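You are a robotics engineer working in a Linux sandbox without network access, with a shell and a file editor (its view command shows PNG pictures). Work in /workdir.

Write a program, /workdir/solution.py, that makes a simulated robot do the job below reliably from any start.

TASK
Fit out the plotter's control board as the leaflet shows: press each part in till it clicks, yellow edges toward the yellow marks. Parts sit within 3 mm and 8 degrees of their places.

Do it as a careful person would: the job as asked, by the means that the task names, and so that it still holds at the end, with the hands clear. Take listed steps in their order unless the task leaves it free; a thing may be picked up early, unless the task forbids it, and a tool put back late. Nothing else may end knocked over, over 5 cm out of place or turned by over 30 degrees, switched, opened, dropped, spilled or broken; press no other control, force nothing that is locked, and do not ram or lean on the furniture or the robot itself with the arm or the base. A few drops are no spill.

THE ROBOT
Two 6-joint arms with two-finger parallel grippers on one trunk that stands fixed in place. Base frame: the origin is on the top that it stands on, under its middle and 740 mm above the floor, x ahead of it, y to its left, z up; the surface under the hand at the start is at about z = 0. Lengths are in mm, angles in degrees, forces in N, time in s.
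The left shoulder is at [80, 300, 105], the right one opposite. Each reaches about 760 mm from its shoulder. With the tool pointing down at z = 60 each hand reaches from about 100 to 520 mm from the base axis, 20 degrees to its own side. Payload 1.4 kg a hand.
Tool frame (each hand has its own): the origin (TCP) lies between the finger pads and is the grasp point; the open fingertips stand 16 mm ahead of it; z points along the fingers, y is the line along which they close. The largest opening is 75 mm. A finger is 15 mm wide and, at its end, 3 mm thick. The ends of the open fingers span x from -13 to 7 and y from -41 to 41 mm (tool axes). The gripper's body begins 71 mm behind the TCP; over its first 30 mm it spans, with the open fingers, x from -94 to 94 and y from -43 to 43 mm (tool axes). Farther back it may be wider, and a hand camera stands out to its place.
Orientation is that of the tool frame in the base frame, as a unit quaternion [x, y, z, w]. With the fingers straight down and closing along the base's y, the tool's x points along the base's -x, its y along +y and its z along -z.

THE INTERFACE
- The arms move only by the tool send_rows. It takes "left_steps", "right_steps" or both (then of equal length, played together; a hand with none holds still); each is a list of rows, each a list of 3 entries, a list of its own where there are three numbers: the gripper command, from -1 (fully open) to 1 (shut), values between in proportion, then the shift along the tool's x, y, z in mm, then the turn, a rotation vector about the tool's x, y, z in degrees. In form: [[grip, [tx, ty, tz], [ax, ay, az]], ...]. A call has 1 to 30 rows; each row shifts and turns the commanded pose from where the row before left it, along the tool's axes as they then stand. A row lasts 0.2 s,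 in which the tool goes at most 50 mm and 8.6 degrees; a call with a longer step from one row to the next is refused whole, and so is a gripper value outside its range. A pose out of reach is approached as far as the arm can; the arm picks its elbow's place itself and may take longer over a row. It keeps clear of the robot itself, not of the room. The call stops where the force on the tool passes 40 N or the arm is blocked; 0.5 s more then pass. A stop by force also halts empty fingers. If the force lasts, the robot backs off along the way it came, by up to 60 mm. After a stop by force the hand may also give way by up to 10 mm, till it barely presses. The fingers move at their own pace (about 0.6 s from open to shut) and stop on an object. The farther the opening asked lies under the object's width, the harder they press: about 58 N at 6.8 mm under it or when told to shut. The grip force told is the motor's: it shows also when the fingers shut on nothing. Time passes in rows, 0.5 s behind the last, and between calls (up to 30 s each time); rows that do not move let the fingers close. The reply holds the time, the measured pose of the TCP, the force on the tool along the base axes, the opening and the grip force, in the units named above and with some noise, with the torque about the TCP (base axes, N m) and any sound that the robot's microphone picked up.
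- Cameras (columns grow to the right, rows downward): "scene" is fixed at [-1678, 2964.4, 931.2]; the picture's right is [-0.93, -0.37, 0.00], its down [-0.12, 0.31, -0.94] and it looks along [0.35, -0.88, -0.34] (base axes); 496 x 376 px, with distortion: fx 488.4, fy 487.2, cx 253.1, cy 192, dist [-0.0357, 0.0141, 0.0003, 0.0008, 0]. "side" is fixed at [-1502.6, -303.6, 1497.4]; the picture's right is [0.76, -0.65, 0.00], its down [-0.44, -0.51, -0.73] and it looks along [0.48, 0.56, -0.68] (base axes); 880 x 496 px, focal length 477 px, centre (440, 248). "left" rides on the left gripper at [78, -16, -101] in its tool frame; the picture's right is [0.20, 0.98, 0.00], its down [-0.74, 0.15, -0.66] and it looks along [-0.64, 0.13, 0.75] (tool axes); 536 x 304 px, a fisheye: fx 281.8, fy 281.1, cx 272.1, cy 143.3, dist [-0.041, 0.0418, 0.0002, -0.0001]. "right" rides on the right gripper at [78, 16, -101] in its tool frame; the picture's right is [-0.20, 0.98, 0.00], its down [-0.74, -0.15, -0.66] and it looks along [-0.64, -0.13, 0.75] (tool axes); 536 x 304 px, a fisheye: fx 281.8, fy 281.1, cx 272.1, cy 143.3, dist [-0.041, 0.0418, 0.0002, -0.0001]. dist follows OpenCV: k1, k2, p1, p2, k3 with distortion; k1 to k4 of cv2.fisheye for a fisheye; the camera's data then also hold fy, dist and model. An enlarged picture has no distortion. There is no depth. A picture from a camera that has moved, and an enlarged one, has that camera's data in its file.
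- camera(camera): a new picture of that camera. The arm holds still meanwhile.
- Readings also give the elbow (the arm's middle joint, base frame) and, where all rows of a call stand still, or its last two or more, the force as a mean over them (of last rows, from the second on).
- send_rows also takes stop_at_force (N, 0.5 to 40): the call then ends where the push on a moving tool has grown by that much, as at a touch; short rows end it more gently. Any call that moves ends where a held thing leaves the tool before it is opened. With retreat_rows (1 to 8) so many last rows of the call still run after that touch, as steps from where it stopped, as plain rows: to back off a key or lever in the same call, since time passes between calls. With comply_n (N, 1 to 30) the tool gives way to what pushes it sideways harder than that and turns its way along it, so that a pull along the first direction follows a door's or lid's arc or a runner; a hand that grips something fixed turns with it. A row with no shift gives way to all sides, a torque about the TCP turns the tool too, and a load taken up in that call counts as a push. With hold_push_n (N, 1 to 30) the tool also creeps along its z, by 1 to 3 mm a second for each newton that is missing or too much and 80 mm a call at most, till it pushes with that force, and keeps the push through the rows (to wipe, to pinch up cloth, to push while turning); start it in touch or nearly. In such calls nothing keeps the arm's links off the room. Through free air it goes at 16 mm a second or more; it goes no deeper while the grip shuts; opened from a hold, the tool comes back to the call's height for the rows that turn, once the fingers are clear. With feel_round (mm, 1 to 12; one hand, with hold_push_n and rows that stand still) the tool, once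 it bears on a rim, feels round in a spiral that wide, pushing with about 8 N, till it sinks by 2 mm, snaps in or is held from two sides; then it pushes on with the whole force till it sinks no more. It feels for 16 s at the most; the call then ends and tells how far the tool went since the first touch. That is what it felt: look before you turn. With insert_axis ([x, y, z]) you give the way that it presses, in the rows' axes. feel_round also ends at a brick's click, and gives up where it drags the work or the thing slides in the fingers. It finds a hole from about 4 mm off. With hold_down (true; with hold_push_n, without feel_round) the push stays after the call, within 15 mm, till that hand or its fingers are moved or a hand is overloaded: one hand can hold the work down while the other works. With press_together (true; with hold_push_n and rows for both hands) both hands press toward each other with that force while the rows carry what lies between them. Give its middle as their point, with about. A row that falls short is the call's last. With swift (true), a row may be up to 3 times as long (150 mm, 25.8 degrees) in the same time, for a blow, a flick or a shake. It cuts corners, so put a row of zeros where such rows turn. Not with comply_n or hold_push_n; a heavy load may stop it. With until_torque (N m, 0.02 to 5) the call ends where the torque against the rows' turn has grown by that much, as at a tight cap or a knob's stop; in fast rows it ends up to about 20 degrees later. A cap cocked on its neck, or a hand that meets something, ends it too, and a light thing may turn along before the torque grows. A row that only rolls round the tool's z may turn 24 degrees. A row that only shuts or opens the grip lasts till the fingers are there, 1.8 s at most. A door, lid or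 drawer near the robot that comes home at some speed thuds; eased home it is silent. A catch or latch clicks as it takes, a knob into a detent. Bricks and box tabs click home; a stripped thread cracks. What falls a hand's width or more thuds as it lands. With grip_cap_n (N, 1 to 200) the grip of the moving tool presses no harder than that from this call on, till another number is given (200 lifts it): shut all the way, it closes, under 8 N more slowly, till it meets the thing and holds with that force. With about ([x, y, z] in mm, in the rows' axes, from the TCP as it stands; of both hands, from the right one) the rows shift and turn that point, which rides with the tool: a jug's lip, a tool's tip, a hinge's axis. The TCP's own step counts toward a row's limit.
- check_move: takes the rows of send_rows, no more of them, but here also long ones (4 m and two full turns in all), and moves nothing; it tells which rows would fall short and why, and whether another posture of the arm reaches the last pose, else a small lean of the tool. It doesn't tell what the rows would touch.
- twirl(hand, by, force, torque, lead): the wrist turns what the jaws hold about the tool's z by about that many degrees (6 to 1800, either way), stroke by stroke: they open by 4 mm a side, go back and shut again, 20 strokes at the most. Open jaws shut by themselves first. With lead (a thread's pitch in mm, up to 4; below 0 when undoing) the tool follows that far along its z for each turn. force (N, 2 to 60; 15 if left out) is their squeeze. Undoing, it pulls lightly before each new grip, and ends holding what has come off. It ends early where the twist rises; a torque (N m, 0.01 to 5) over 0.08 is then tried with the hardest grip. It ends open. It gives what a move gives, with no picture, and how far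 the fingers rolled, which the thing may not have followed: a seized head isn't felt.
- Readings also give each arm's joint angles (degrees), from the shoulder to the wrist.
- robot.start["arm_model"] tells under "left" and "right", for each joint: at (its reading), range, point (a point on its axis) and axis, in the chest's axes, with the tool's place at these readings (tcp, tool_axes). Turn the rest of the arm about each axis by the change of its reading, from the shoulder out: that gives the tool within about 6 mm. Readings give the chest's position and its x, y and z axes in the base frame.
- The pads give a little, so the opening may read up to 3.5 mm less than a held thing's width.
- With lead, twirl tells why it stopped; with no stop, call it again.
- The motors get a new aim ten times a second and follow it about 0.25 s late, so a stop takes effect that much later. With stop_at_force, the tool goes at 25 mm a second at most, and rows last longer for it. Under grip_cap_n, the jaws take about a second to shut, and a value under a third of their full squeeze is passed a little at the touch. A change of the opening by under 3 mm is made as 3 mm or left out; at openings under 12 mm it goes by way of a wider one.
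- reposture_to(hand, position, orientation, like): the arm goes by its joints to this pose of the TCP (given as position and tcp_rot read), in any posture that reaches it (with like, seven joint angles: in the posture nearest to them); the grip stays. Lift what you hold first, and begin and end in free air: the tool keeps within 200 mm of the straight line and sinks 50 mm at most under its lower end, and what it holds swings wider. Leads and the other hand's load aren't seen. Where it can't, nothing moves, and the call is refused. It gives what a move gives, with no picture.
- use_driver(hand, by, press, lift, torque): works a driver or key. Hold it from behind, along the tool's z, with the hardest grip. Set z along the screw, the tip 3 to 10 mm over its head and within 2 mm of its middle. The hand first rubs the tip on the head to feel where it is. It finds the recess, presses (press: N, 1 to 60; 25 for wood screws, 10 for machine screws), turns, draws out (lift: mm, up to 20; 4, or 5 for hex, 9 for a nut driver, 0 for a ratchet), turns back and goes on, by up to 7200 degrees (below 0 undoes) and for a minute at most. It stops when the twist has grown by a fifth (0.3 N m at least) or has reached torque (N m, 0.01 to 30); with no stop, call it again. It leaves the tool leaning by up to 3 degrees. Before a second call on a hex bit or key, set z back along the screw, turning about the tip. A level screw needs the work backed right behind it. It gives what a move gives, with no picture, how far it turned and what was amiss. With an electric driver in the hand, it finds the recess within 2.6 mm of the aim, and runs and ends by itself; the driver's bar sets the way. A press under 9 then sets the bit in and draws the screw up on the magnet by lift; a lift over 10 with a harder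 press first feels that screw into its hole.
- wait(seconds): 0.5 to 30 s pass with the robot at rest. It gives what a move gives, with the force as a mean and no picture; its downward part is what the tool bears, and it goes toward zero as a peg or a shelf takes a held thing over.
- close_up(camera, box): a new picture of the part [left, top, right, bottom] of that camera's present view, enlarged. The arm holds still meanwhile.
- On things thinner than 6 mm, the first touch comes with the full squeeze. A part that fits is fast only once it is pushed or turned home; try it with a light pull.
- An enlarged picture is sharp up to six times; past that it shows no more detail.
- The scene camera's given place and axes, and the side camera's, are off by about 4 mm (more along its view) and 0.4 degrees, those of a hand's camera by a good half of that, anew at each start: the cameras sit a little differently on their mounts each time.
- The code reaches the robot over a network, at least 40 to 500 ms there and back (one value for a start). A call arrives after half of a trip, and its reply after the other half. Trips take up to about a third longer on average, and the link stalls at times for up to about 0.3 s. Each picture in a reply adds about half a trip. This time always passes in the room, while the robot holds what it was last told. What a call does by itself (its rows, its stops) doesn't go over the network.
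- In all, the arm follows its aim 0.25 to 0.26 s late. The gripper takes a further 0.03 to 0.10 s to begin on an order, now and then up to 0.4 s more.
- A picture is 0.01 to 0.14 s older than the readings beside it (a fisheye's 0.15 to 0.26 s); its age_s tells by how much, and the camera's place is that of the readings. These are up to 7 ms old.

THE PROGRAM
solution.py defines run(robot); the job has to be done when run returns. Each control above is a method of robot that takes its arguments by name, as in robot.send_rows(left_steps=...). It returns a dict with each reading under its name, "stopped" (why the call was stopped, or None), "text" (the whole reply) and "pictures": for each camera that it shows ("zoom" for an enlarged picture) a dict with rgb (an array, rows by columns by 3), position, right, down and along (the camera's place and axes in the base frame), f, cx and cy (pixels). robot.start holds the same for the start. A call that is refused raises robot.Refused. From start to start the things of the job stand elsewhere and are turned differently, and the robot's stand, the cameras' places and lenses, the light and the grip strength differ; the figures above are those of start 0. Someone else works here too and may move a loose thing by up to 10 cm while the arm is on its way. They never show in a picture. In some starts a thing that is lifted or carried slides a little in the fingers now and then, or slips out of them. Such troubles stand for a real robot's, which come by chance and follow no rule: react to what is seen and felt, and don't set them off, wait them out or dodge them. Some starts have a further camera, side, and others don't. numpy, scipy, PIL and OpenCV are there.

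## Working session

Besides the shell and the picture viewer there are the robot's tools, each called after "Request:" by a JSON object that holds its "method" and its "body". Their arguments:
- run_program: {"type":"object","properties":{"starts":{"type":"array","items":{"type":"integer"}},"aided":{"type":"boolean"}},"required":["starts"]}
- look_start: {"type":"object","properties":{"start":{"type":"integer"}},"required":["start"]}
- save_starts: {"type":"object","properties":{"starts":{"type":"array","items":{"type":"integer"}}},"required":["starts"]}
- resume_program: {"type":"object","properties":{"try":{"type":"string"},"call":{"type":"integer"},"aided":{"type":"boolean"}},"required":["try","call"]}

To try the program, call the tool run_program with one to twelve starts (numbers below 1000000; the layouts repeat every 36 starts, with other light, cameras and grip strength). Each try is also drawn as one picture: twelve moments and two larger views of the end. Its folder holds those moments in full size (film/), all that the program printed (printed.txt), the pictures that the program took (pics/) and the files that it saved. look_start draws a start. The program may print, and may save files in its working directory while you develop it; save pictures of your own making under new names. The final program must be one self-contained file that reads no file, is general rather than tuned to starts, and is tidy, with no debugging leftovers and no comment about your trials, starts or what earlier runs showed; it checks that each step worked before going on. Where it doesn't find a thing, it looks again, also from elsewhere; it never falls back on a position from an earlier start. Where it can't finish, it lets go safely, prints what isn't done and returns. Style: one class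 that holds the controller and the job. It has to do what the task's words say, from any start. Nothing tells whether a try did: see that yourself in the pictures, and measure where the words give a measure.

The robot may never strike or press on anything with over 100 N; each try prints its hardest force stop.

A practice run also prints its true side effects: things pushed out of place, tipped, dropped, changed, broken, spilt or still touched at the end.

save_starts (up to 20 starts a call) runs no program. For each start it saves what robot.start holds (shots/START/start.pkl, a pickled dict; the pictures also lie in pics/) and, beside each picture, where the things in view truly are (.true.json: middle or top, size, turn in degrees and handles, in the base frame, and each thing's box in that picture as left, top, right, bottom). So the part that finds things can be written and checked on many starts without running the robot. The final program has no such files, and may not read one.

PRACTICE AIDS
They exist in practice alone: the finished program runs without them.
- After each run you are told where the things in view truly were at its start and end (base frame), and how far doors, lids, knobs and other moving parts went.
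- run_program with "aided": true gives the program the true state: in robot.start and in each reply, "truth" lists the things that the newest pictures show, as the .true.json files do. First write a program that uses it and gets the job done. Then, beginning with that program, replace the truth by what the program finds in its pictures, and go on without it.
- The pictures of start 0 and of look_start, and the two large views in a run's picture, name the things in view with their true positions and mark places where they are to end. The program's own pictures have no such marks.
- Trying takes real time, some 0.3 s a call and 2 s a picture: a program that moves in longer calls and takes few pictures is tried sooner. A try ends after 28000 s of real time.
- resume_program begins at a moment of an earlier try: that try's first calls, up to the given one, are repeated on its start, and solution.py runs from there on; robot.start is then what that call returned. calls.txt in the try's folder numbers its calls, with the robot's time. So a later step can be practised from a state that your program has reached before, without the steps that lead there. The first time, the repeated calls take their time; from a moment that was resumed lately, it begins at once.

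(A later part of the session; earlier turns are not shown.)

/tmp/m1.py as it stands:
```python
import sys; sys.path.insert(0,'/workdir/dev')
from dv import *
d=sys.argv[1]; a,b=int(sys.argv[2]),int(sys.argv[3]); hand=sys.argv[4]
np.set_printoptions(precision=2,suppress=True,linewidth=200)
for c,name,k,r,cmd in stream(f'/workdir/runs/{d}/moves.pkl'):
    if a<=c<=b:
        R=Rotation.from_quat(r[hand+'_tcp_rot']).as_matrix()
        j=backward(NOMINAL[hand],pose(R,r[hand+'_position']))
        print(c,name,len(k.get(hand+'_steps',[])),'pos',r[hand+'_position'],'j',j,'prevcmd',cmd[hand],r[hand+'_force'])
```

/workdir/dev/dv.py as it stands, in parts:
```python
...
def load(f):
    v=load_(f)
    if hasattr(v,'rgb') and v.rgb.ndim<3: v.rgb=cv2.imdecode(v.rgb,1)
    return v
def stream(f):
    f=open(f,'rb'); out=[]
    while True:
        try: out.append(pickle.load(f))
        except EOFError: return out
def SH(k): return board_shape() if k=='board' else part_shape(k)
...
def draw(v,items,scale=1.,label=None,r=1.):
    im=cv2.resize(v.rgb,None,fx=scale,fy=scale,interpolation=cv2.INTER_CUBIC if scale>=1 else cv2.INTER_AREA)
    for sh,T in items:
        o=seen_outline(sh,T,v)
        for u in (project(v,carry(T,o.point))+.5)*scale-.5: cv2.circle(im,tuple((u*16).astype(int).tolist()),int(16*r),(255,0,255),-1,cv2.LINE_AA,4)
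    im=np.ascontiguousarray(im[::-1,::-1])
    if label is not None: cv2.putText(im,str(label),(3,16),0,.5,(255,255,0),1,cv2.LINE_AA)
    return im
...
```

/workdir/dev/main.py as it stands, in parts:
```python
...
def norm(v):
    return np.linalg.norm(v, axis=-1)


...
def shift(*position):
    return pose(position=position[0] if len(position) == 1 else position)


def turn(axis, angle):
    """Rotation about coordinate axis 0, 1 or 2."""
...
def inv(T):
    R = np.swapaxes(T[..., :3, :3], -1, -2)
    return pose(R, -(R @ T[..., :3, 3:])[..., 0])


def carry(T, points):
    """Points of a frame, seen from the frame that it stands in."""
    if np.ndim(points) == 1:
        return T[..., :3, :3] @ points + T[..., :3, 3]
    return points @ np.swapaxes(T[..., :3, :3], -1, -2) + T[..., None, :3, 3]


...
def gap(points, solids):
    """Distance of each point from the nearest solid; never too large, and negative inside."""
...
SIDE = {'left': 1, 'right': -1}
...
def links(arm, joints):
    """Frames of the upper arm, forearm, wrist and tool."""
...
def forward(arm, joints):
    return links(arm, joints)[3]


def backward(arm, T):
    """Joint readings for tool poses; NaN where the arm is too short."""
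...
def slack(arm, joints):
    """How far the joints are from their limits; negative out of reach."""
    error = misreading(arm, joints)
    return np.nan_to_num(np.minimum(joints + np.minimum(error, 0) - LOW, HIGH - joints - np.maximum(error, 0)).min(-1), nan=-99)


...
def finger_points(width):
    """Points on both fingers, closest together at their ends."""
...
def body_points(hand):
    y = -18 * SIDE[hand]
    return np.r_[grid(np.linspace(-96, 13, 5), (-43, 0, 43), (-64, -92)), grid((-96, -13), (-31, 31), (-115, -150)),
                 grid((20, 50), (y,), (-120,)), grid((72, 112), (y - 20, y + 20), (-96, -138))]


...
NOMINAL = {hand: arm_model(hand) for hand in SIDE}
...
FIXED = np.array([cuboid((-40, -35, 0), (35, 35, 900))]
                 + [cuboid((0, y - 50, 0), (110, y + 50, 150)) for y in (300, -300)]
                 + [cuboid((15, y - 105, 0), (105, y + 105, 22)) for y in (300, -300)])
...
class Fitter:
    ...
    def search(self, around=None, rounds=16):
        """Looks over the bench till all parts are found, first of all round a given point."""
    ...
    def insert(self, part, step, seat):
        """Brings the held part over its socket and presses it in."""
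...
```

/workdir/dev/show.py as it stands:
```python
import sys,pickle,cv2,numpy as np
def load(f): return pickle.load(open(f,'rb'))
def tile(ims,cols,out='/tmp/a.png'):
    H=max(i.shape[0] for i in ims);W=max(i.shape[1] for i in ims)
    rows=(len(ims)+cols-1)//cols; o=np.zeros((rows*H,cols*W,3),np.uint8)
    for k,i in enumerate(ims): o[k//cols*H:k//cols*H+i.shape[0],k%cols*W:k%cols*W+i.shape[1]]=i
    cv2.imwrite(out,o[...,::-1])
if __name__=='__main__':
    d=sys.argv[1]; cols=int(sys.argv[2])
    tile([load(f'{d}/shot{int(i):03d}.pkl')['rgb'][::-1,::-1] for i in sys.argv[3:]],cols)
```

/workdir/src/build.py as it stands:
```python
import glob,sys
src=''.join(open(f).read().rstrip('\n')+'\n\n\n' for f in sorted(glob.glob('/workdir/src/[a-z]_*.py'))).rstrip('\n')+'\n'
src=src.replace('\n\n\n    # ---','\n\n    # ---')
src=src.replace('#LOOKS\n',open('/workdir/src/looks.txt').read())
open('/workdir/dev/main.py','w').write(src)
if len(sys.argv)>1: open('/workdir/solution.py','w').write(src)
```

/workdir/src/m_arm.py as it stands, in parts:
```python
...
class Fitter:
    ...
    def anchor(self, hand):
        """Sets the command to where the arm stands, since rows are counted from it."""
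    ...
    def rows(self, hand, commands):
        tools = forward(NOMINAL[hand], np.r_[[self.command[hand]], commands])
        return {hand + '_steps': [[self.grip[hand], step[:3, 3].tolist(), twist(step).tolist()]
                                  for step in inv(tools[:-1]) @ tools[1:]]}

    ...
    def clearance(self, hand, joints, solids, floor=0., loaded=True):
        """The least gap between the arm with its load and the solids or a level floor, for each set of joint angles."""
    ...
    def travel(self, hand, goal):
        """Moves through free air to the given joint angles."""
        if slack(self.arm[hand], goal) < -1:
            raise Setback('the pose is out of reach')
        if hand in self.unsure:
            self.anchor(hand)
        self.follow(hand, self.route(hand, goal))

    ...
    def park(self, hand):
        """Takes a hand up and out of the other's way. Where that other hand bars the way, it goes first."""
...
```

```bash
cd /workdir; sed -n '/c33[0-9] /,/c348/p' runs/036_start12/log.txt | cut -c1-150 | head -12; cat > dev/full.py <<'EOF'
import sys; sys.path.insert(0,'/workdir/dev')
from dv import *
ims=[]; d=None
for i in sys.argv[3:]:
    if ':' in i: d,i=i.split(':'); fits=stream(f'/workdir/runs/{d}/fits.pkl')
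    i=int(i); v=load(f'/workdir/runs/{d}/view{i:03d}.pkl'); it=[(SH(k),T) for n,k,T,_ in fits if n==i and np.isfinite(T).all()]
    v.rgb=(255*(v.rgb/255)**float(os.environ.get('G',.7))).astype('u1')
    ims.append(draw(v,[] if os.environ.get('RAW') else it[-1:],float(sys.argv[2]),f'{d[-2:]}:{i}',.7))
    if it and os.environ.get('REL'): print(i,(inv(it[-1][1])@v.tool)[:3].T.ravel())
tile(ims,int(sys.argv[1]))
EOF
REL=1 python3 dev/full.py 3 .85 036_start12:74 75 76 036_start9:371 372 373
```

```text
[533 c332 v73]     inspect fit 0.56 col 0.00 yel 27 sh 0.75 n211 [ 0.1 -0.  -0.1 -0.   0.2  0. ] y2.5
[538 c335 v74]     track fit 0.68 col 0.00 yel 24 sh 0.68 n148 [-1.4  0.  -1.3 -2.1 -0.6 -4.7]
[540 c337 v75]     track fit 0.62 col -0.01 yel 9 sh 0.72 n250 [-0.2 -0.4  0.5  0.9  0.8  1.8]
[542 c339 v76]     track fit 0.72 col 0.06 yel 23 sh 0.62 n171 [-0.4  0.8  0.1 -0.4 -0.7 -0.2]
[552 c348 v76]     clasp w 22.1/12.4 err [-0.2  0.5  1.8  0.1  0.   0.2]
74 [  0.91   0.02   0.41  -0.01  -1.     0.06   0.41  -0.06  -0.91 -37.54  -0.32  91.49]
75 [  0.84  -0.01   0.54  -0.    -1.    -0.01   0.54   0.01  -0.84 -28.96  -6.68  57.71]
76 [  0.87   0.04   0.49   0.    -1.     0.07   0.49  -0.06  -0.87 -15.97  -4.37  44.23]
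371 [-1.    0.    0.01  0.    1.    0.   -0.01  0.   -1.   -1.03 -1.31 94.59]
372 [-1.    0.   -0.    0.    1.    0.03  0.    0.03 -1.   -2.93 -1.28 60.88]
373 [-1.    0.   -0.    0.    1.   -0.01  0.   -0.01 -1.   -2.18  0.88 42.98]
```

View /tmp/a.png

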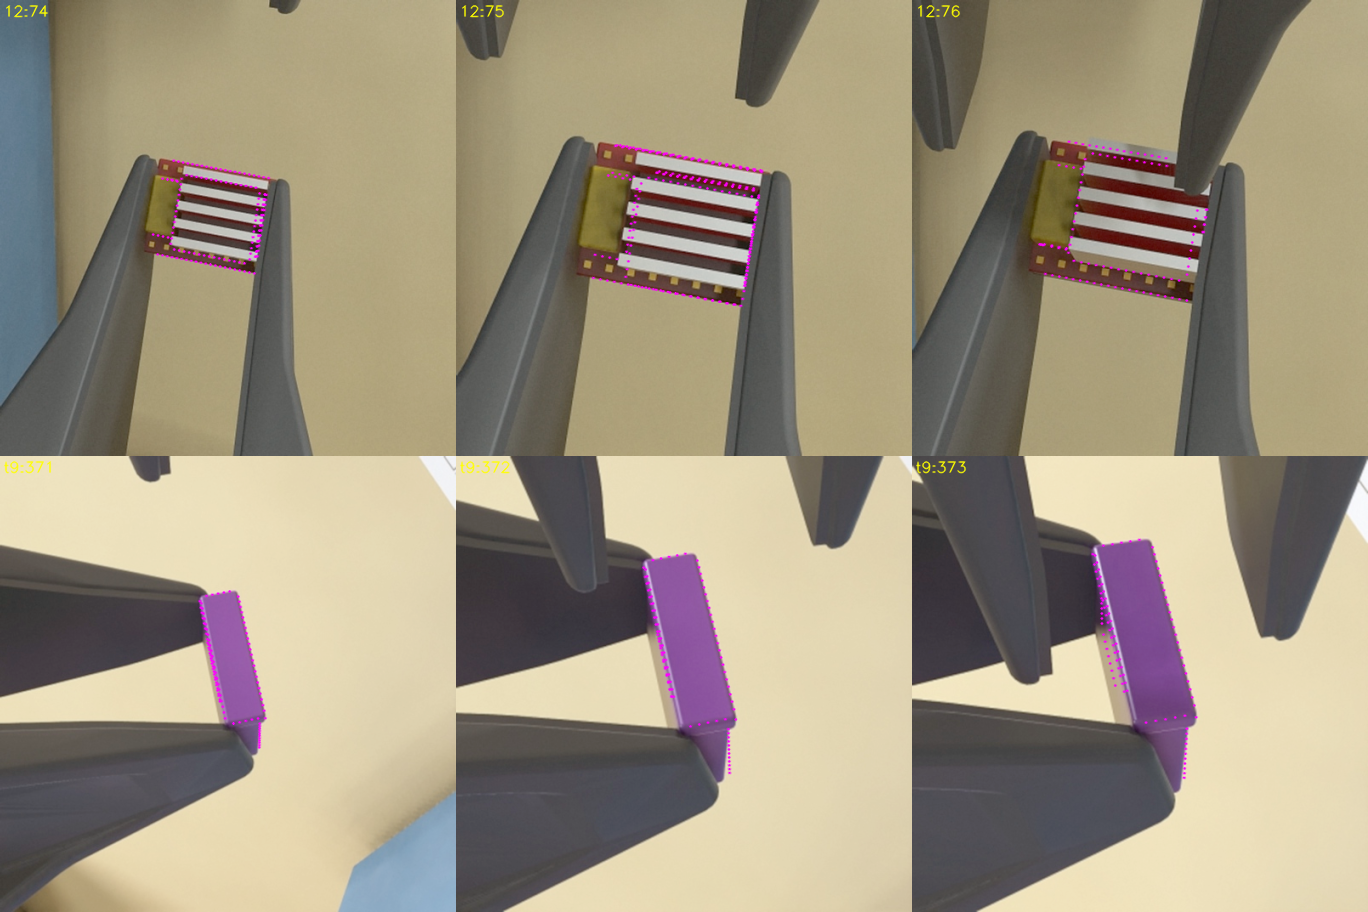

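```bash
cd /workdir/runs; grep -E 'hand_over|inspect|insert|SETBACK' 036_start6/log.txt | sed -n '14,40p' | cut -c1-150; grep -B8 -m1 LinAlg 036_start6/log.txt | cut -c1-190; echo; grep -B6 -A3 -m1 'no free way' 036_start9/log.txt | cut -c1-190; echo; grep -B6 -A4 -m2 'stopped on its way' 036_start7/log.txt | cut -c1-220;  echo; grep -B4 -A3 -m1 'stopped on its way' 036_start12/log.txt | cut -c1-220
```

```text
[275 c240 v62]   hand_over left w 12.4 cost 12 angle 180 [ 32.  -4. 127. -41.  25. -38.]
[282 c243 v63]     inspect fit 0.75 col -0.50 yel 0 sh 0.81 n170 [-0.1 -0.1  0.2  0.1  0.2  0.1] y1.0
[306 c262 v67]     inspect fit 0.65 col 0.61 yel 35 sh 0.93 n308 [-0.5  0.3  0.1  0.1 -2.5 -0.3] y2.5
[306 c262 v67]   hand_over right w 15.2 cost 41 angle 161 [ 26.  -3. 132. -53.  34.  32.]
[311 c265 v68]     inspect fit 0.62 col 0.55 yel 30 sh 0.92 n308 [-0.1 -0.2  0.1  0.5 -0.2  0.3] y2.5
[332 c283 v72]     inspect fit 0.70 col 0.15 yel 0 sh 0.81 n126 [-4.1  1.1  2.8 -9.5 -1.1 -3.2] y2.5
[332 c283 v72]   hand_over left w 12.4 cost 11 angle 163 [ 22.  -2. 105.  12.  30. -54.]
[336 c286 v73]     inspect fit 0.68 col -0.15 yel 0 sh 0.81 n126 [-0.2  0.   0.2 -0.2 -0.3 -0.3] y2.5
[359 c306 v77]     inspect fit 0.67 col 0.53 yel 18 sh 0.82 n246 [-1.   0.5 -0.4 -0.9 -3.8 -0.3] y2.5
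[359 c306 v77]   hand_over right w 15.2 cost 42 angle 162 [  33.  -39.  161.  -28.   42. -100.]
[366 c309 v78]     inspect fit 0.77 col 0.59 yel 20 sh 0.81 n249 [-0.4  0.2  0.4  0.  -6.8  0.1] y2.5
[390 c329 v82]     inspect fit 0.55 col 0.30 yel 11 sh 0.92 n174 [-1.3 -0.1  0.   0.6 -0.2 -1. ] y2.5
[390 c329 v82]   hand_over left w 12.4 cost 11 angle 159 [ 32.  -4. 118.  13.  16. -32.]
[394 c332 v83]     inspect fit 0.58 col 0.30 yel 9 sh 0.92 n174 [-0.1  0.   0.2  0.1  0.2 -0.2] y2.5
[421 c351 v86]   SETBACK Setback('the fingers did not shut on the part') ['deliver', 'pass_on', 'hand_over', 'clasp']
[421 c351 v86]   hand_over left w 12.4 cost 12 angle 160 [ 33.  -8. 153. -71.  61. -88.]
[427 c354 v87]     inspect fit 0.61 col 0.05 yel 11 sh 0.92 n174 [-0.2  0.1  0.4  0.1  0.1  0. ] y2.5
[450 c373 v91]     inspect fit 0.76 col 0.29 yel 13 sh 0.78 n232 [-1.8  0.6 -0.8  0.4 -2.7  0.1] y2.5
[450 c373 v91]   hand_over right w 15.2 cost 41 angle 161 [ 26.  -8. 122. -16.  34.  45.]
[455 c376 v92]     inspect fit 0.75 col 0.61 yel 15 sh 0.75 n233 [-0.5 -0.3  0.3  0.6 -2.1  0.2] y2.5
[479 c396 v96]     inspect fit 0.55 col 0.21 yel 0 sh 0.83 n139 [-1.7 -0.  -0.8 -0.5  1.9  0.1] y2.5
[479 c396 v96]   hand_over left w 12.4 cost 11 angle 160 [ 40. -21. 137. -33.  44.  -0.]
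[483 c399 v97]     inspect fit 0.53 col 0.30 yel 0 sh 0.81 n152 [ 0.6  0.3 -0.1 -4.   4.8 -0.9] y2.5
[505 c419 v101]     inspect fit 0.68 col 0.60 yel 29 sh 0.89 n295 [ 0.   0.5  0.2 -0.1 -6.   0.2] y2.5
[505 c419 v101]   hand_over right w 15.2 cost 42 angle 171 [ 33. -41. 157. -32.  33. -96.]
[513 c422 v102]     inspect fit 0.70 col 0.60 yel 28 sh 0.89 n295 [ 0.   0.  -0.1  0.3 -0.6  0.2] y2.5
[537 c442 v106]     inspect fit 0.54 col 0.68 yel 21 sh 0.85 n141 [-1.9  0.  -0.6  0.6 -0.5 -1.1] y2.5
[656 c532 v126]     fit b 0.87 0.87 p 0.79 rel [ 2.3 -0.6 12.2] [-0.1 -0.2 -0.1] held [-0.  -0.1 -0.1] F [2.3, 3.7, 1.8]
[661 c538 v127]     fit b 0.89 0.89 p 0.81 rel [-2.3  3.3  9.8] [0.7 0.5 0. ] held [-0.1 -0.  -0.2] F [1.4, 2.9, -0.4]
[664 c541 v128]     fit b 0.89 0.89 p 0.80 rel [-1.2  1.   7.4] [0.3 0.5 0. ] held [ 0.   0.  -0.1] F [3.2, 4.2, 5.5]
[671 c549 v129]     fit b 0.89 0.89 p 0.81 rel [-2.8  2.2 13.5] [0.4 1.  0.2] held [ 0.  0. -0.] F [-4.2, -5.6, -0.3]
[677 c555 v130]     fit b 0.89 0.89 p 0.78 rel [-4.4  3.2 19.7] [ 0.8  1.5 -0.3] held [ 0.  0. -0.] F [-2.3, -4.4, -1.0]
[683 c561 v131]     fit b 0.89 0.89 p 0.81 rel [-0.9  1.4  7.5] [ 0.3  0.3 -0.3] held [-0.1 -0.1 -0.2] F [2.7, 3.9, 1.6]
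[688 c567 v132]     fit b 0.89 0.89 p 0.80 rel [-0.3  0.9 12.4] [0.3 0.3 0. ] held [ 0.   0.  -0.1] F [-2.4, -3.4, -0.3]
[691 c570 v133]     fit b 0.88 0.88 p 0.80 rel [-1.5  1.7  7.6] [ 0.5  0.5 -0.1] held [-0.  -0.  -0.1] F [3.1, 4.4, 6.8]
[695 c573 v133]   SETBACK LinAlgError('SVD did not converge') ['deliver', 'insert', 'enter', 'glide', 'settle', 'difference', 'twist']

[1702 c1538 v427]     bear [ -0.  -0. -14.] [-0.8  1.3 -4.6] [1.0, -0.8, 13.4]
[1702 c1539 v427]   >> heard: snap
[1704 c1539 v427]     bear [ -0.   -0.  -21.9] [ -1.3   3.1 -11. ] [-0.2, -0.7, 17.8]
[1710 c1544 v428]   confirm 7 True fit 0.77 col 0.79 yel 58 sh 0.90 n310 d[-7  1  0] tilt 0 yaw -90.0
[1710 c1544 v428] STEP 8 motor plug cpu 176 real 1925
[1710 c1544 v428]   take right motor plug [ 393 -303   12] up[-0.3  1.  -0.1] low 2.4 y3.0 | d[-6  1  4] tilt 96 yaw -12.0 w 24.0 cost 66 down -1.00
[1716 c1546 v428]   SETBACK Setback('there is no free way for the arm') ['fetch', 'take', 'travel', 'route']
[1716 c1546 v428] STEP 8 motor plug cpu 178 real 1929
[1716 c1546 v428]   take right motor plug [ 295 -353   13] up[-0.  1.  0.] low 6.7 y3.0 | d[-7  2  1] tilt 90 yaw 147.0 w 24.0 cost 66 down -1.00
[1719 c1547 v428]   SETBACK Setback('there is no free way for the arm') ['fetch', 'take', 'travel', 'route']

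[2083 c792 v169]     fit b 0.90 0.90 p 0.86 rel [1.5 1.2 6.5] [ 0.4 -0.5 -0. ] held [-0.1 -0.   0.1] F [2.0, -5.0, 8.4]
[2087 c794 v169]   SETBACK Setback('the controller does not go in') ['deliver', 'insert']
[2087 c794 v169] STEP 0 controller cpu 86 real 1569
[2087 c794 v169]   insert left controller down -1.00 str 35
[2087 c796 v169]   >> right hand out of reach, approached as far as the arm can: row 4 (row 4: joint 4 at its end (1 is at the shoulder); short by 10.0 mm and 3.0 degrees)
[2091 c798 v169]   >> right hand out of reach, approached as far as the arm can: row 2 (row 2: joint 4 at its end (1 is at the shoulder); short by 23.0 mm and 8.0 degrees)
[2092 c798 v169]   SETBACK Setback('the arm was stopped on its way') ['deliver', 'insert', 'park', 'travel', 'follow']
[2093 c799 v169] STEP 0 controller cpu 87 real 1576
[2093 c799 v169]   hand_over left w 44.5 cost 42 angle 133 [ 48. -19. 144. -18.  39. -91.]
[2093 c800 v169]   >> right hand out of reach, approached as far as the arm can: row 2 (row 2: joint 4 at its end (1 is at the shoulder); short by 21.0 mm and 7.0 degrees)
[2096 c802 v169]   >> right hand out of reach, approached as far as the arm can: row 1 (row 1: joint 4 at its end (1 is at the shoulder); short by 10.0 mm and 3.0 degrees)
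[2098 c802 v169]   SETBACK Setback('the arm was stopped on its way') ['deliver', 'pass_on', 'hand_over', 'park', 'travel', 'follow']
[2099 c803 v169] STEP 0 controller cpu 88 real 1581
[2099 c803 v169]   hand_over left w 44.5 cost 41 angle 137 [ 21.  -5. 112.   6.  41.  16.]
[2099 c804 v169]   >> right hand out of reach, approached as far as the arm can: row 1 (row 1: joint 4 at its end (1 is at the shoulder); short by 18.0 mm and 6.0 degrees)
[2102 c806 v169]   >> right hand out of reach, approached as far as the arm can: row 1 (row 1: joint 4 at its end (1 is at the shoulder); short by 15.0 mm and 6.0 degrees)

[1505 c1135 v287]   confirm 8 True fit 0.86 col 0.82 yel 69 sh 0.94 n297 d[8 1 0] tilt 0 yaw -91.0
[1505 c1135 v287] STEP 9 motor plug cpu 131 real 1575
[1505 c1135 v287]   take right motor plug [ 133 -208    9] up[ 0.  1. -0.] low 2.1 y3.0 | d[8 2 2] tilt 90 yaw 77.0 w 22.2 cost 56 down -1.00
[1512 c1139 v287]   >> right hand out of reach, approached as far as the arm can: row 29 (row 29: the arm would meet the robot's body; short by 16.0 mm and 4.0 degrees)
[1518 c1139 v287]   SETBACK Setback('the arm was stopped on its way') ['fetch', 'take', 'travel', 'follow']
[1519 c1140 v287] STEP 9 motor plug cpu 132 real 1583
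[1519 c1140 v287]   take right motor plug [ 133 -208    9] up[ 0.  1. -0.] low 2.1 y3.0 | d[8 2 2] tilt 90 yaw 77.0 w 22.2 cost 56 down -1.00
[1521 c1142 v287]   >> right hand out of reach, approached as far as the arm can: row 1 (row 1: the arm would meet the robot's body; short by 15.0 mm and 4.0 degrees)
```

```bash
cd /workdir; cat dev/tp.py | head -12; python3 /tmp/m1.py 036_start7 792 812 right; python3 /tmp/m1.py 036_start12 1133 1150 right; python3 /tmp/m1.py 036_start9 1540 1550 right;  python3 /tmp/m1.py 036_start9 1540 1550 left; sed -n '/c1142/,$p' runs/036_start12/log.txt | cut -c1-170 | head -24
```

```text
from dv import *
up=lambda T:T[2,:3]
from harness import NAMES
def state(n):
    st=load(glob.glob(f'/workdir/runs/03[23]_start{n}/start.pkl')[0] if glob.glob(f'/workdir/runs/03[23]_start{n}/start.pkl') else sorted(glob.glob(f'/workdir/runs/02[4-9]_start{n}/start.pkl'))[-1])
    f=Fitter(Record(start=st)); vars(f).update(load(f'/workdir/dev/states/{n}.pkl'))
    for p in f.parts: vars(p).update({**vars(new_part(p.kind,p.T)),**vars(p),'shape':part_shape(p.kind)})
    return f
if __name__=='__main__':
  print({k:len(grasps(k).cost) for k in KINDS})
  for n in map(int,sys.argv[1:]):
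    f=state(n); out=[]; t=time.time(); f.parts_=list(f.parts)
793 send_rows 0 pos [144.1, -183.5, 366.3] j [-173.14  -32.72   95.32  180.5   121.83 -151.36] prevcmd [-177.52  -32.61   94.7   179.42  126.27 -154.22] [0.1, -0.1, 0.2]
794 send_rows 0 pos [144.1, -183.5, 366.3] j [-173.14  -32.72   95.32  180.5   121.83 -151.36] prevcmd [-177.52  -32.61   94.7   179.42  126.27 -154.22] [-0.3, 0.7, 0.1]
796 send_rows 27 pos [83.3, -173.1, 344.2] j [-154.34  -31.82   96.66  169.44  116.15 -128.27] prevcmd [-177.52  -32.61   94.7   179.42  126.27 -154.22] [1.2, 0.4, -4.1]
797 reposture_to 0 pos [87.1, -173.2, 346.1] j [-152.07  -31.91   96.62  170.61  113.65 -125.98] prevcmd [-154.34  -31.82   96.66  169.44  116.15 -128.27] [0.9, -2.1, -1.0]
798 send_rows 21 pos [75.9, -172.9, 346.7] j [-143.29  -31.59   97.37  170.18  109.47 -116.97] prevcmd [-154.34  -31.82   96.66  169.44  116.15 -128.27] [1.0, -0.9, 1.8]
799 reposture_to 0 pos [79.1, -174.6, 344.0] j [-143.2   -31.79   97.43  169.94  108.21 -117.68] prevcmd [-143.29  -31.59   97.37  170.18  109.47 -116.97] [1.3, -1.0, -0.1]
800 send_rows 20 pos [61.8, -177.1, 341.5] j [-133.44  -31.33   97.88  167.62  104.81 -106.97] prevcmd [-143.29  -31.59   97.37  170.18  109.47 -116.97] [1.1, -1.1, 1.4]
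801 reposture_to 0 pos [64.5, -178.6, 339.6] j [-133.44  -31.37   98.    167.44  103.72 -107.45] prevcmd [-133.44  -31.33   97.88  167.62  104.81 -106.97] [0.8, -1.7, -1.0]
802 send_rows 18 pos [55.0, -180.1, 337.8] j [-127.41  -31.36   98.26  166.1   102.01 -101.38] prevcmd [-133.44  -31.33   97.88  167.62  104.81 -106.97] [-0.9, 1.6, 3.7]
803 reposture_to 0 pos [55.6, -178.9, 339.7] j [-128.28  -31.31   98.33  166.63  102.66 -101.89] prevcmd [-127.41  -31.36   98.26  166.1   102.01 -101.38] [-1.6, 1.5, 1.2]
804 send_rows 17 pos [53.1, -182.5, 334.7] j [-124.21  -31.43   98.53  165.13  100.02  -98.58] prevcmd [-127.41  -31.36   98.26  166.1   102.01 -101.38] [-0.5, 0.2, 3.2]
805 reposture_to 0 pos [54.4, -185.6, 333.0] j [-121.29  -31.22   98.25  164.7    97.2   -96.63] prevcmd [-124.21  -31.43   98.53  165.13  100.02  -98.58] [2.2, -1.1, 2.9]
806 send_rows 30 pos [52.4, -185.2, 332.0] j [-120.47  -31.45   98.44  164.33   97.37  -95.68] prevcmd [-124.21  -31.43   98.53  165.13  100.02  -98.58] [-0.9, 0.0, -1.0]
807 reposture_to 0 pos [52.8, -186.2, 329.0] j [-118.6   -31.76   98.83  163.79   95.94  -94.95] prevcmd [-120.47  -31.45   98.44  164.33   97.37  -95.68] [-0.9, 1.1, 2.0]
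808 send_rows 30 pos [53.9, -186.4, 327.6] j [-115.15  -32.04   99.14  163.38   93.41  -91.22] prevcmd [-120.47  -31.45   98.44  164.33   97.37  -95.68] [1.6, -1.2, 1.1]
809 reposture_to 0 pos [53.5, -187.6, 322.8] j [-113.54  -32.53   99.95  162.28   92.38  -90.19] prevcmd [-115.15  -32.04   99.14  163.38   93.41  -91.22] [-1.7, 2.3, 2.3]
810 send_rows 28 pos [53.7, -187.9, 322.9] j [-111.34  -32.51  100.05  162.24   90.92  -88.41] prevcmd [-115.15  -32.04   99.14  163.38   93.41  -91.22] [-0.5, -0.3, -0.2]
1134 send_rows 0 pos [277.8, 77.4, 76.2] j [ 53.03   6.92 145.92 -38.99  86.81  84.01] prevcmd [ 52.75   6.58 146.57 -39.16  86.61  84.25] [-0.3, -0.2, 1.2]
1137 send_rows 0 pos [277.7, 77.4, 76.0] j [ 53.05   6.96 145.95 -39.05  86.83  84.02] prevcmd [ 52.75   6.58 146.57 -39.16  86.61  84.25] [0.2, -0.9, 2.1]
1138 send_rows 1 pos [277.8, 77.3, 76.0] j [ 53.02   6.95 145.95 -39.05  86.8   84.01] prevcmd [ 52.75   6.58 146.57 -39.16  86.61  84.25] [0.2, -1.2, 0.2]
1139 send_rows 30 pos [147.8, -218.9, 94.4] j [  61.92  -39.82  137.28   83.04   89.09 -107.64] prevcmd [ 52.75   6.58 146.57 -39.16  86.61  84.25] [1.9, 0.7, 2.3]
1140 reposture_to 0 pos [148.0, -218.7, 94.4] j [  61.86  -39.77  137.26   83.01   89.1  -107.82] prevcmd [  61.92  -39.82  137.28   83.04   89.09 -107.64] [-0.1, 0.5, -0.7]
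1141 send_rows 1 pos [148.0, -218.7, 94.4] j [  61.69  -39.71  137.23   83.04   88.99 -107.99] prevcmd [  61.92  -39.82  137.28   83.04   89.09 -107.64] [0.0, 0.2, 0.3]
1142 send_rows 2 pos [146.8, -219.7, 91.8] j [  62.27  -39.12  137.61   82.99   89.12 -107.3 ] prevcmd [  61.92  -39.82  137.28   83.04   89.09 -107.64] [0.3, 0.4, 1.5]
1143 reposture_to 0 pos [146.9, -219.7, 91.9] j [  62.32  -39.27  137.65   82.95   89.19 -107.25] prevcmd [  62.27  -39.12  137.61   82.99   89.12 -107.3 ] [-0.2, -0.1, -0.4]
1144 send_rows 1 pos [146.9, -219.6, 91.9] j [  62.35  -39.25  137.65   82.93   89.18 -107.22] prevcmd [  62.27  -39.12  137.61   82.99   89.12 -107.3 ] [-0.7, 0.0, -0.7]
1145 send_rows 2 pos [146.1, -219.5, 91.2] j [  62.81  -38.94  137.7    82.93   89.2  -106.76] prevcmd [  62.27  -39.12  137.61   82.99   89.12 -107.3 ] [1.6, -0.2, 0.7]
1146 reposture_to 0 pos [146.2, -219.5, 91.2] j [  62.69  -39.05  137.73   82.9    89.16 -106.88] prevcmd [  62.81  -38.94  137.7    82.93   89.2  -106.76] [0.8, -0.2, -0.6]
1147 send_rows 1 pos [146.2, -219.5, 91.2] j [  62.69  -39.05  137.73   82.9    89.16 -106.88] prevcmd [  62.81  -38.94  137.7    82.93   89.2  -106.76] [0.2, 0.2, 0.3]
1148 send_rows 2 pos [145.9, -219.7, 90.6] j [  62.97  -38.49  137.68   82.96   89.25 -106.49] prevcmd [  62.81  -38.94  137.7    82.93   89.2  -106.76] [-0.2, 1.0, 0.3]
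1149 reposture_to 0 pos [146.0, -219.7, 90.7] j [  62.84  -38.62  137.7    82.96   89.22 -106.73] prevcmd [  62.97  -38.49  137.68   82.96   89.25 -106.49] [-0.1, -0.4, -0.8]
1150 send_rows 0 pos [146.0, -219.6, 90.7] j [  62.87  -38.59  137.69   82.95   89.22 -106.71] prevcmd [  62.97  -38.49  137.68   82.96   89.25 -106.49] [-0.1, -0.7, 0.2]
1540 send_rows 0 pos [-110.4, -69.3, 609.4] j [ 148.27   16.49   74.23  255.43  116.71 -125.86] prevcmd [ 148.36   16.47   74.32  255.44  116.78 -125.83] [0.2, -0.1, 0.0]
1541 reposture_to 0 pos [-110.4, -69.3, 609.3] j [ 148.27   16.49   74.26  255.41  116.71 -125.86] prevcmd [ 148.36   16.47   74.32  255.44  116.78 -125.83] [0.0, 0.6, 0.7]
1542 send_rows 0 pos [-110.4, -69.3, 609.3] j [ 148.27   16.49   74.26  255.41  116.71 -125.86] prevcmd [ 148.36   16.47   74.32  255.44  116.78 -125.83] [0.1, 0.0, 0.5]
1543 send_rows 0 pos [-110.4, -69.3, 609.3] j [ 148.27   16.49   74.26  255.41  116.71 -125.86] prevcmd [ 148.36   16.47   74.32  255.44  116.78 -125.83] [-0.7, 1.0, 0.9]
1545 send_rows 0 pos [-110.4, -69.3, 609.3] j [ 148.27   16.49   74.26  255.41  116.71 -125.86] prevcmd [ 148.36   16.47   74.32  255.44  116.78 -125.83] [-0.3, -0.1, 0.4]
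1546 send_rows 1 pos [-110.4, -69.3, 609.3] j [ 148.27   16.49   74.26  255.41  116.71 -125.86] prevcmd [ 148.36   16.47   74.32  255.44  116.78 -125.83] [-0.2, -0.2, 0.1]
1547 send_rows 1 pos [-111.1, -68.8, 609.1] j [ 148.27   16.52   74.31  255.5   116.72 -125.81] prevcmd [ 148.36   16.47   74.32  255.44  116.78 -125.83] [-0.5, -1.0, -0.2]
1548 send_rows 1 pos [-111.0, -68.8, 609.1] j [ 148.26   16.5    74.34  255.5   116.72 -125.8 ] prevcmd [ 148.36   16.47   74.32  255.44  116.78 -125.83] [-0.1, 0.1, 0.0]
1549 send_rows 1 pos [-111.0, -68.8, 609.1] j [ 148.26   16.5    74.34  255.5   116.72 -125.8 ] prevcmd [ 148.36   16.47   74.32  255.44  116.78 -125.83] [-0.5, -0.7, -0.1]
1550 send_rows 0 pos [-111.0, -68.8, 609.1] j [ 148.26   16.5    74.34  255.5   116.72 -125.8 ] prevcmd [ 148.36   16.47   74.32  255.44  116.78 -125.83] [-0.5, -0.3, -0.4]
1540 send_rows 6 pos [372.5, -88.8, 58.2] j [ 46.6   37.21  72.57  45.45  67.6  -34.95] prevcmd [ 46.62  43.8   77.85  53.57  71.9  -34.88] [-3.6, 3.4, -0.9]
1541 reposture_to 0 pos [373.4, -88.8, 58.7] j [ 46.53  37.13  72.64  45.25  67.6  -34.98] prevcmd [ 46.6   37.21  72.57  45.45  67.6  -34.95] [0.4, -0.2, 0.7]
1542 send_rows 1 pos [372.8, -88.9, 57.7] j [ 46.59  37.19  72.74  45.19  67.64 -34.87] prevcmd [ 46.6   37.21  72.57  45.45  67.6  -34.95] [1.9, 0.0, 0.1]
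1543 send_rows 5 pos [373.7, -88.3, 94.4] j [ 46.5   37.02  64.62  53.62  67.73 -34.84] prevcmd [ 46.6   37.21  72.57  45.45  67.6  -34.95] [-0.5, 0.2, -0.8]
1545 send_rows 17 pos [239.7, 365.0, 226.5] j [-19.54 -30.33 104.91  74.89  90.41   0.04] prevcmd [ 46.52  37.32  63.3   54.8   67.61 -34.95] [1.5, 0.1, 2.7]
1546 send_rows 0 pos [239.7, 365.0, 226.4] j [-19.54 -30.34 104.94  74.87  90.41   0.04] prevcmd [-20.2  -30.45 105.35  75.28  90.35   0.3 ] [1.4, -0.4, 2.0]
1547 send_rows 0 pos [239.6, 365.0, 226.3] j [-19.53 -30.27 104.9   74.95  90.43   0.04] prevcmd [-20.2  -30.45 105.35  75.28  90.35   0.3 ] [1.6, -0.6, 1.4]
1548 send_rows 0 pos [239.6, 365.1, 226.2] j [-19.57 -30.27 104.92  74.93  90.44   0.12] prevcmd [-20.2  -30.45 105.35  75.28  90.35   0.3 ] [0.7, -0.4, 1.8]
1549 send_rows 0 pos [239.5, 365.1, 226.1] j [-19.58 -30.29 104.96  74.92  90.44   0.11] prevcmd [-20.2  -30.45 105.35  75.28  90.35   0.3 ] [0.8, -0.2, 1.1]
1550 send_rows 1 pos [238.7, 365.8, 225.5] j [-20.03 -30.25 105.01  75.05  90.26   0.19] prevcmd [-20.2  -30.45 105.35  75.28  90.35   0.3 ] [1.3, -0.2, -0.1]
[1521 c1142 v287]   >> right hand out of reach, approached as far as the arm can: row 1 (row 1: the arm would meet the robot's body; short by 15.0 mm and 4.0 degrees)
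[1522 c1142 v287]   SETBACK Setback('the arm was stopped on its way') ['fetch', 'take', 'travel', 'follow']
[1523 c1143 v287] STEP 9 motor plug cpu 133 real 1586
[1523 c1143 v287]   take right motor plug [ 133 -208    9] up[ 0.  1. -0.] low 2.1 y3.0 | d[8 2 2] tilt 90 yaw 77.0 w 22.2 cost 56 down -1.00
[1524 c1145 v287]   >> right hand out of reach, approached as far as the arm can: row 1 (row 1: the arm would meet the robot's body; short by 13.0 mm and 3.0 degrees)
[1525 c1145 v287]   SETBACK Setback('the arm was stopped on its way') ['fetch', 'take', 'travel', 'follow']
[1526 c1146 v287] STEP 9 motor plug cpu 133 real 1588
[1526 c1146 v287]   take right motor plug [ 133 -208    9] up[ 0.  1. -0.] low 2.1 y3.0 | d[8 2 2] tilt 90 yaw 77.0 w 22.2 cost 57 down -1.00
[1528 c1148 v287]   >> right hand out of reach, approached as far as the arm can: row 1 (row 1: the arm would meet the robot's body; short by 13.0 mm and 3.0 degrees)
[1529 c1148 v287]   SETBACK Setback('the arm was stopped on its way') ['fetch', 'take', 'travel', 'follow']
[1530 c1149 v287] STEP 9 motor plug cpu 134 real 1591
[1530 c1149 v287]   shove motor plug [ 133 -208    9] up[ 0.  1. -0.] low 2.1 y3.0 | d[8 2 2] tilt 90 yaw 77.0
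[1544 c1152 v287]     pokes left 101
[1544 c1152 v287]     pokes right 74
[1547 c1154 v288]     track fit 0.74 col 0.90 yel 0 sh 1.00 n224 [-1.1 -0.3 -0.2 -0.2 -0.5 -0. ]
[1548 c1156 v288]   >> right hand out of reach, approached as far as the arm can: row 1 (row 1: the arm would meet the robot's body; short by 11.0 mm and 1.0 degrees)
[1549 c1156 v288]   SETBACK Setback('the arm was stopped on its way') ['fetch', 'shove', 'descend', 'glide', 'follow']
[1550 c1157 v288] search (array([ 132. , -208. ,    8.6]),)
[1554 c1159 v289] overlook right [ 402. -236.  320.]
[1559 c1161 v290] examine [ 137. -210.   12.] ['motor plug'] best 1.23 motor plug [ 132 -209    8] up[-0.  1.  0.] low 1.6 y1.0 | d[7 1 1] tilt 90 yaw 77.0
[1568 c1163 v291]   study ok motor plug [ 133 -209    8] up[-0.  1.  0.] low 1.1 y2.5 | d[8 1 1] tilt 90 yaw 77.0
[1568 c1163 v291] searched; missing {} holders [0, 1]
[1568 c1163 v291] GAVE UP 9
[1574 c1164 v291] STEP 10 power plug cpu 145 real 1623
```

```bash
cd /workdir; python3 src/build.py; cp solution.py dev/run_steps.py; cat > solution.py <<'EOF'
import sys; sys.path.insert(0,'/workdir/dev')
from harness import *
def run(robot):
    f=Fitter(robot); out=[]
    for h in SIDE: f.park(h)
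    rng=np.random.default_rng(int(abs(robot.start['pictures']['scene']['position'][0])))
    t0=time.time()
    for h in ('right','left'):
      f.travel(h,np.array([20.,-10,95,85,90,0])); f.anchor(h); n=0
      while n<500:
        b,t,r=rng.uniform(0,(360,55,360)); s=SIDE[h]
        p=rng.uniform((40,40,5),(260,480,130))*(1,s,1)
        T=shift(p)@turn(2,b)@turn(1,180-t)@turn(2,r); j=backward(NOMINAL[h],T)
        if slack(NOMINAL[h],j)<3: continue
        f.arm[h]=NOMINAL[h]; c=f.clearance(h,j[None],FIXED,-99)[0]
        if not -15<c<45: continue
        up=backward(NOMINAL[h],shift(0,0,120)@T)
        way=np.r_[np.linspace(f.command[h],up,6)[1:],np.linspace(up,j,7)[1:]] if slack(NOMINAL[h],up)>3 else np.linspace(f.command[h],j,10)[1:]
        try: txt=robot.check_move(**f.rows(h,way))['text']
        except robot.Refused as e: txt='REF '+str(e)
        out.append((h,j,way,c,txt)); n+=1
      f.park(h)
    pickle.dump(out,open('map.pkl','wb'))
    for o in out[:6]: print(o[3],o[4][:300])
EOF
cat dev/run_steps.py
```

```text
import sys; sys.path.insert(0,'/workdir/dev')
from harness import *
run=guarded(lambda f:steps(f,limit=2000))
```

Request:
{"method": "run_program", "body": {"starts": [0,4], "aided": true}}

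```text
start 0: the program ran to its end; ended at 185 s after 1010 calls; force stops 0; side effects: none; picture: runs/037_start0/film.png
truly, at the start (base frame, mm): controller module middle [492.0, 237.0, 9.0], turned 74.0 degrees; display module middle [405.0, 40.0, 19.0], turned -113.0 degrees; stepper driver module middle [389.0, 356.0, 12.0], turned -61.0 degrees; stepper driver module middle [440.0, 201.0, 13.0], turned 96.0 degrees; purple fuse middle [273.0, 173.0, 2.0], turned -68.0 degrees; relay middle [482.0, -123.0, 8.0], turned 90.0 degrees; motor plug middle [363.0, -248.0, 12.0], turned 179.0 degrees; motor plug middle [505.0, -215.0, 7.0], turned -147.0 degrees; motor plug middle [224.0, -257.0, 7.0], turned 29.0 degrees; parts holder middle [341.0, 334.0, 8.0], turned -96.0 degrees; parts holder middle [334.0, -214.0, 8.0], turned -92.0 degrees; leaflet middle [658.0, 79.0, 133.0], turned -91.0 degrees
truly, at the end (base frame, mm): controller module middle [492.0, 237.0, 9.0], turned 74.0 degrees; display module middle [405.0, 40.0, 19.0], turned -113.0 degrees; stepper driver module middle [389.0, 356.0, 12.0], turned -61.0 degrees; stepper driver module middle [440.0, 201.0, 13.0], turned 96.0 degrees; purple fuse middle [273.0, 173.0, 2.0], turned -68.0 degrees; relay middle [482.0, -123.0, 8.0], turned 90.0 degrees; motor plug middle [363.0, -248.0, 12.0], turned 179.0 degrees; motor plug middle [505.0, -215.0, 7.0], turned -147.0 degrees; motor plug middle [224.0, -257.0, 7.0], turned 29.0 degrees; power plug middle [201.0, -115.0, 6.0], turned -20.0 degrees; parts holder middle [334.0, -214.0, 8.0], turned -92.0 degrees; parts holder middle [341.0, 334.0, 8.0], turned -96.0 degrees
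41.74127197265625 every row is in reach
-8.158416748046875 right hand would fall short: row 9, 10, 11 (row 9: the arm would meet the robot's body; short by 8.0 mm and 0.0 degrees; no clear posture reaches the last pose from here; it does with the tool turned by [2.0, 29.0, -7.0] degrees about the base axes)
-7.728685784242295 right hand would fall short: row 9 (row 9: the arm would meet the robot's body; short by 13.0 mm and 8.0 degrees; no clear posture reaches the last pose from here; it does with the tool turned by [-10.0, 28.0, -7.0] degrees about the base axes)
-5.20318603515625 every row is in reach
8.334120755968328 every row is in reach
-1.8527753921071053 every row is in reach

start 4: the program ran to its end; ended at 126 s after 1010 calls; force stops 0; side effects: none; picture: runs/037_start4/film.png
truly, at the start (base frame, mm): stepper driver module middle [505.0, 343.0, 13.0], turned 175.0 degrees; stepper driver module middle [232.0, 411.0, 12.0], turned -67.0 degrees; stepper driver module middle [406.0, 450.0, 13.0], turned 31.0 degrees; purple fuse middle [275.0, 546.0, 7.0], turned -80.0 degrees; relay middle [508.0, 182.0, 8.0], turned 128.0 degrees; motor plug middle [446.0, 121.0, 7.0], turned -108.0 degrees; motor plug middle [509.0, 22.0, 7.0], turned 54.0 degrees; motor plug middle [460.0, 34.0, 7.0], turned 170.0 degrees; power plug middle [495.0, 110.0, 6.0], turned 151.0 degrees; menu knob middle [455.0, 234.0, 9.0], turned -16.0 degrees; parts holder middle [255.0, 467.0, 8.0], turned -108.0 degrees; leaflet middle [664.0, 245.0, 133.0], turned -90.0 degrees; parts holder middle [315.0, -40.0, 8.0], turned -90.0 degrees
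truly, at the end (base frame, mm): stepper driver module middle [505.0, 343.0, 13.0], turned 175.0 degrees; stepper driver module middle [232.0, 411.0, 12.0], turned -67.0 degrees; stepper driver module middle [406.0, 450.0, 13.0], turned 31.0 degrees; purple fuse middle [275.0, 546.0, 7.0], turned -80.0 degrees; relay middle [508.0, 182.0, 8.0], turned 128.0 degrees; motor plug middle [446.0, 121.0, 7.0], turned -108.0 degrees; motor plug middle [509.0, 22.0, 7.0], turned 54.0 degrees; motor plug middle [460.0, 34.0, 7.0], turned 170.0 degrees; power plug middle [495.0, 110.0, 6.0], turned 151.0 degrees; menu knob middle [455.0, 234.0, 9.0], turned -16.0 degrees; parts holder middle [255.0, 467.0, 8.0], turned -108.0 degrees; parts holder middle [315.0, -40.0, 8.0], turned -90.0 degrees; leaflet middle [664.0, 245.0, 133.0], turned -90.0 degrees
-1.5672073364257812 every row is in reach
25.22335433959961 every row is in reach
3.44781494140625 every row is in reach
36.44734191894531 every row is in reach
19.282424926757812 every row is in reach
-10.509747505187988 right hand would fall short: row 7, 8, 9 (row 7: the arm would meet the robot's body; short by 19.0 mm and 12.0 degrees; no clear posture reaches the last pose from here)
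```

```bash
cd /workdir; cat > /tmp/map.py <<'EOF'
import sys,re; sys.path.insert(0,'/workdir/dev')
from dv import *
from collections import Counter
R=[r for n in (0,4) for r in load_(f'/workdir/runs/037_start{n}/map.pkl')]
def label(r):
    h,j,way,c,t=r
    if 'every row' in t: return 'ok'
    m=re.search(r'short: row ([\d, ]+) \(row \d+: ([^;]*)',t)
    if not m: return t[:40]
    return ('last ' if int(m.group(1).split(',')[-1])==len(way) else 'mid ')+m.group(2)
L=np.array([label(r) for r in R]); print(Counter(L))
c=np.array([r[3] for r in R]); bad=np.array([l.startswith('last') and 'body' in l for l in L]); ok=np.array([not l.startswith('last') and not l.startswith('REF') for l in L])
for lo in range(-15,45,5): m=(c>=lo)&(c<lo+5); print(lo,(m&bad).sum(),(m&ok).sum())
pickle.dump(([r for r in R],bad,ok),open('/tmp/map.pkl','wb'))
EOF
python3 /tmp/map.py
```

```text
Counter({np.str_('ok'): 1534, np.str_("last the arm would meet the robot's body"): 465, np.str_("mid the arm would meet the robot's body"): 1})
-15 133 35
-10 104 64
-5 98 80
0 54 129
5 31 138
10 26 150
15 7 167
20 9 170
25 3 166
30 0 156
35 0 146
40 0 134
```

```bash
cd /workdir; cat > /tmp/map2.py <<'EOF'
import sys,re; sys.path.insert(0,'/workdir/dev')
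from dv import *
R,bad,ok=pickle.load(open('/tmp/map.pkl','rb'))
F=[]
for h,j,way,c,t in R:
    u,f,w,T=links(NOMINAL[h],j); s=SIDE[h]; B=body_points(h)
    groups=[finger_points(75)[::3],B[:30],B[30:38],B[38:]]
    row=[]
    for g in groups:
        P=carry(T,g); L=carry(inv(u),P)
        row+=[gap(P,FIXED[:1]).min(),gap(P,FIXED[1:3]).min(),gap(P,FIXED[3:]).min(),norm(L-np.clip(L[:,2:],0,264)*Z).min()-38]
    F.append(row)
F=np.array(F); names=[f'{a}-{b}' for a in('fing','rail','motor','cam') for b in('trunk','base','plate','upper')]
m=np.zeros(16)
def loss(m): p=(F<m).any(1); return 3*(bad&~p).sum()+(ok&p).sum(),(bad&~p).sum(),(ok&p).sum()
for it in range(4):
    for k in range(16):
        m[k]=min(np.arange(-20,45,1.),key=lambda v:loss(np.where(np.arange(16)==k,v,m))[0]+1e-3*abs(v))
print(dict(zip(names,m)),loss(m))
p=(F<m).any(1)
for i in np.nonzero(bad&~p)[0][:25]: print(R[i][0],forward(NOMINAL[R[i][0]],R[i][1])[:3,3].round(),R[i][1].round(),names[(F[i]-m).argmin()],(F[i]-m).min().round(), R[i][4].split('short by')[1][:8])
EOF
python3 /tmp/map2.py
```

```text
{'fing-trunk': np.float64(-9.0), 'fing-base': np.float64(-5.0), 'fing-plate': np.float64(20.0), 'fing-upper': np.float64(13.0), 'rail-trunk': np.float64(-4.0), 'rail-base': np.float64(0.0), 'rail-plate': np.float64(20.0), 'rail-upper': np.float64(20.0), 'motor-trunk': np.float64(-12.0), 'motor-base': np.float64(0.0), 'motor-plate': np.float64(0.0), 'motor-upper': np.float64(0.0), 'cam-trunk': np.float64(-13.0), 'cam-base': np.float64(0.0), 'cam-plate': np.float64(16.0), 'cam-upper': np.float64(-16.0)} (np.int64(286), np.int64(32), np.int64(190))
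right [ 93. -85.  41.] [103.  -2. 131.  62. 103. -96.] rail-trunk 12.0  4.0 mm 
right [  75. -207.   82.] [100. -12. 132.  80. 107.  26.] fing-plate 9.0  14.0 mm
right [ 100. -402.   47.] [-64.   6. 129.  75. 100.  29.] fing-plate 4.0  25.0 mm
right [ 195. -267.    7.] [  6. -34. 155.  55.  99.  96.] rail-upper 5.0  21.0 mm
right [ 169. -273.   31.] [ 53.  -5. 143.  71. 129.  77.] rail-upper 1.0  7.0 mm 
right [  87. -429.   40.] [-67.  -1. 131.  73. 112.  65.] fing-plate 3.0  31.0 mm
right [  84. -415.   48.] [-42.  -4. 138.  76. 100. -71.] fing-upper 6.0  6.0 mm 
right [ 74. -66.  11.] [ 73.  33. 102.  73.  72.   4.] fing-trunk 14.0  5.0 mm 
left [ 51. 456.  60.] [-126.  -29.  145.   65.   75.   83.] fing-plate 1.0  11.0 mm
left [ 89. 440.  65.] [-93. -30. 140.  62.  88.  45.] fing-plate 2.0  11.0 mm
left [113. 430.  73.] [-112.  -29.  145.   66.   64.   41.] fing-upper 1.0  6.0 mm 
left [ 63. 443.  71.] [-130.  -19.  140.   71.   70.   61.] fing-upper 9.0  14.0 mm
left [169. 287.  76.] [ 23. -11. 131.  75. 100.  -1.] cam-upper 5.0  4.0 mm 
left [ 93. 196.  89.] [ 23.  -0. 135.  81.  60.   0.] rail-upper 5.0  10.0 mm
right [ 56. -61.  16.] [ 82.  -4. 134.  46.  91.  80.] rail-trunk 7.0  9.0 mm 
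right [  86. -119.   18.] [114.   5. 137.  56. 112. -56.] fing-plate 5.0  20.0 mm
right [100. -75.   9.] [ 85.  11. 121.  56. 107.  46.] rail-trunk 8.0  17.0 mm
right [  45. -121.  114.] [107. -10. 117.  81.  88. -72.] fing-trunk 20.0  7.0 mm 
right [ 53. -47.   9.] [ 68.   2. 138.  34.  67.  59.] fing-trunk 11.0  9.0 mm 
right [ 108. -417.   61.] [-72. -20. 136.  67.  93.  25.] fing-plate 6.0  9.0 mm 
left [170. 311.  93.] [  4. -34. 135.  77.  84. -55.] fing-upper 0.0  3.0 mm 
left [172. 260.  44.] [ 34. -13. 138.  65.  94. -23.] cam-base 2.0  11.0 mm
left [91. 85.  9.] [108. -11. 148.  39. 139.  87.] fing-trunk 12.0  14.0 mm
left [102. 428.  43.] [-58.  -2. 131.  79.  86. -97.] fing-plate 3.0  23.0 mm
left [203.  95.  12.] [ 90.  29. 124.  67. 131. -97.] fing-plate 23.0  12.0 mm
```

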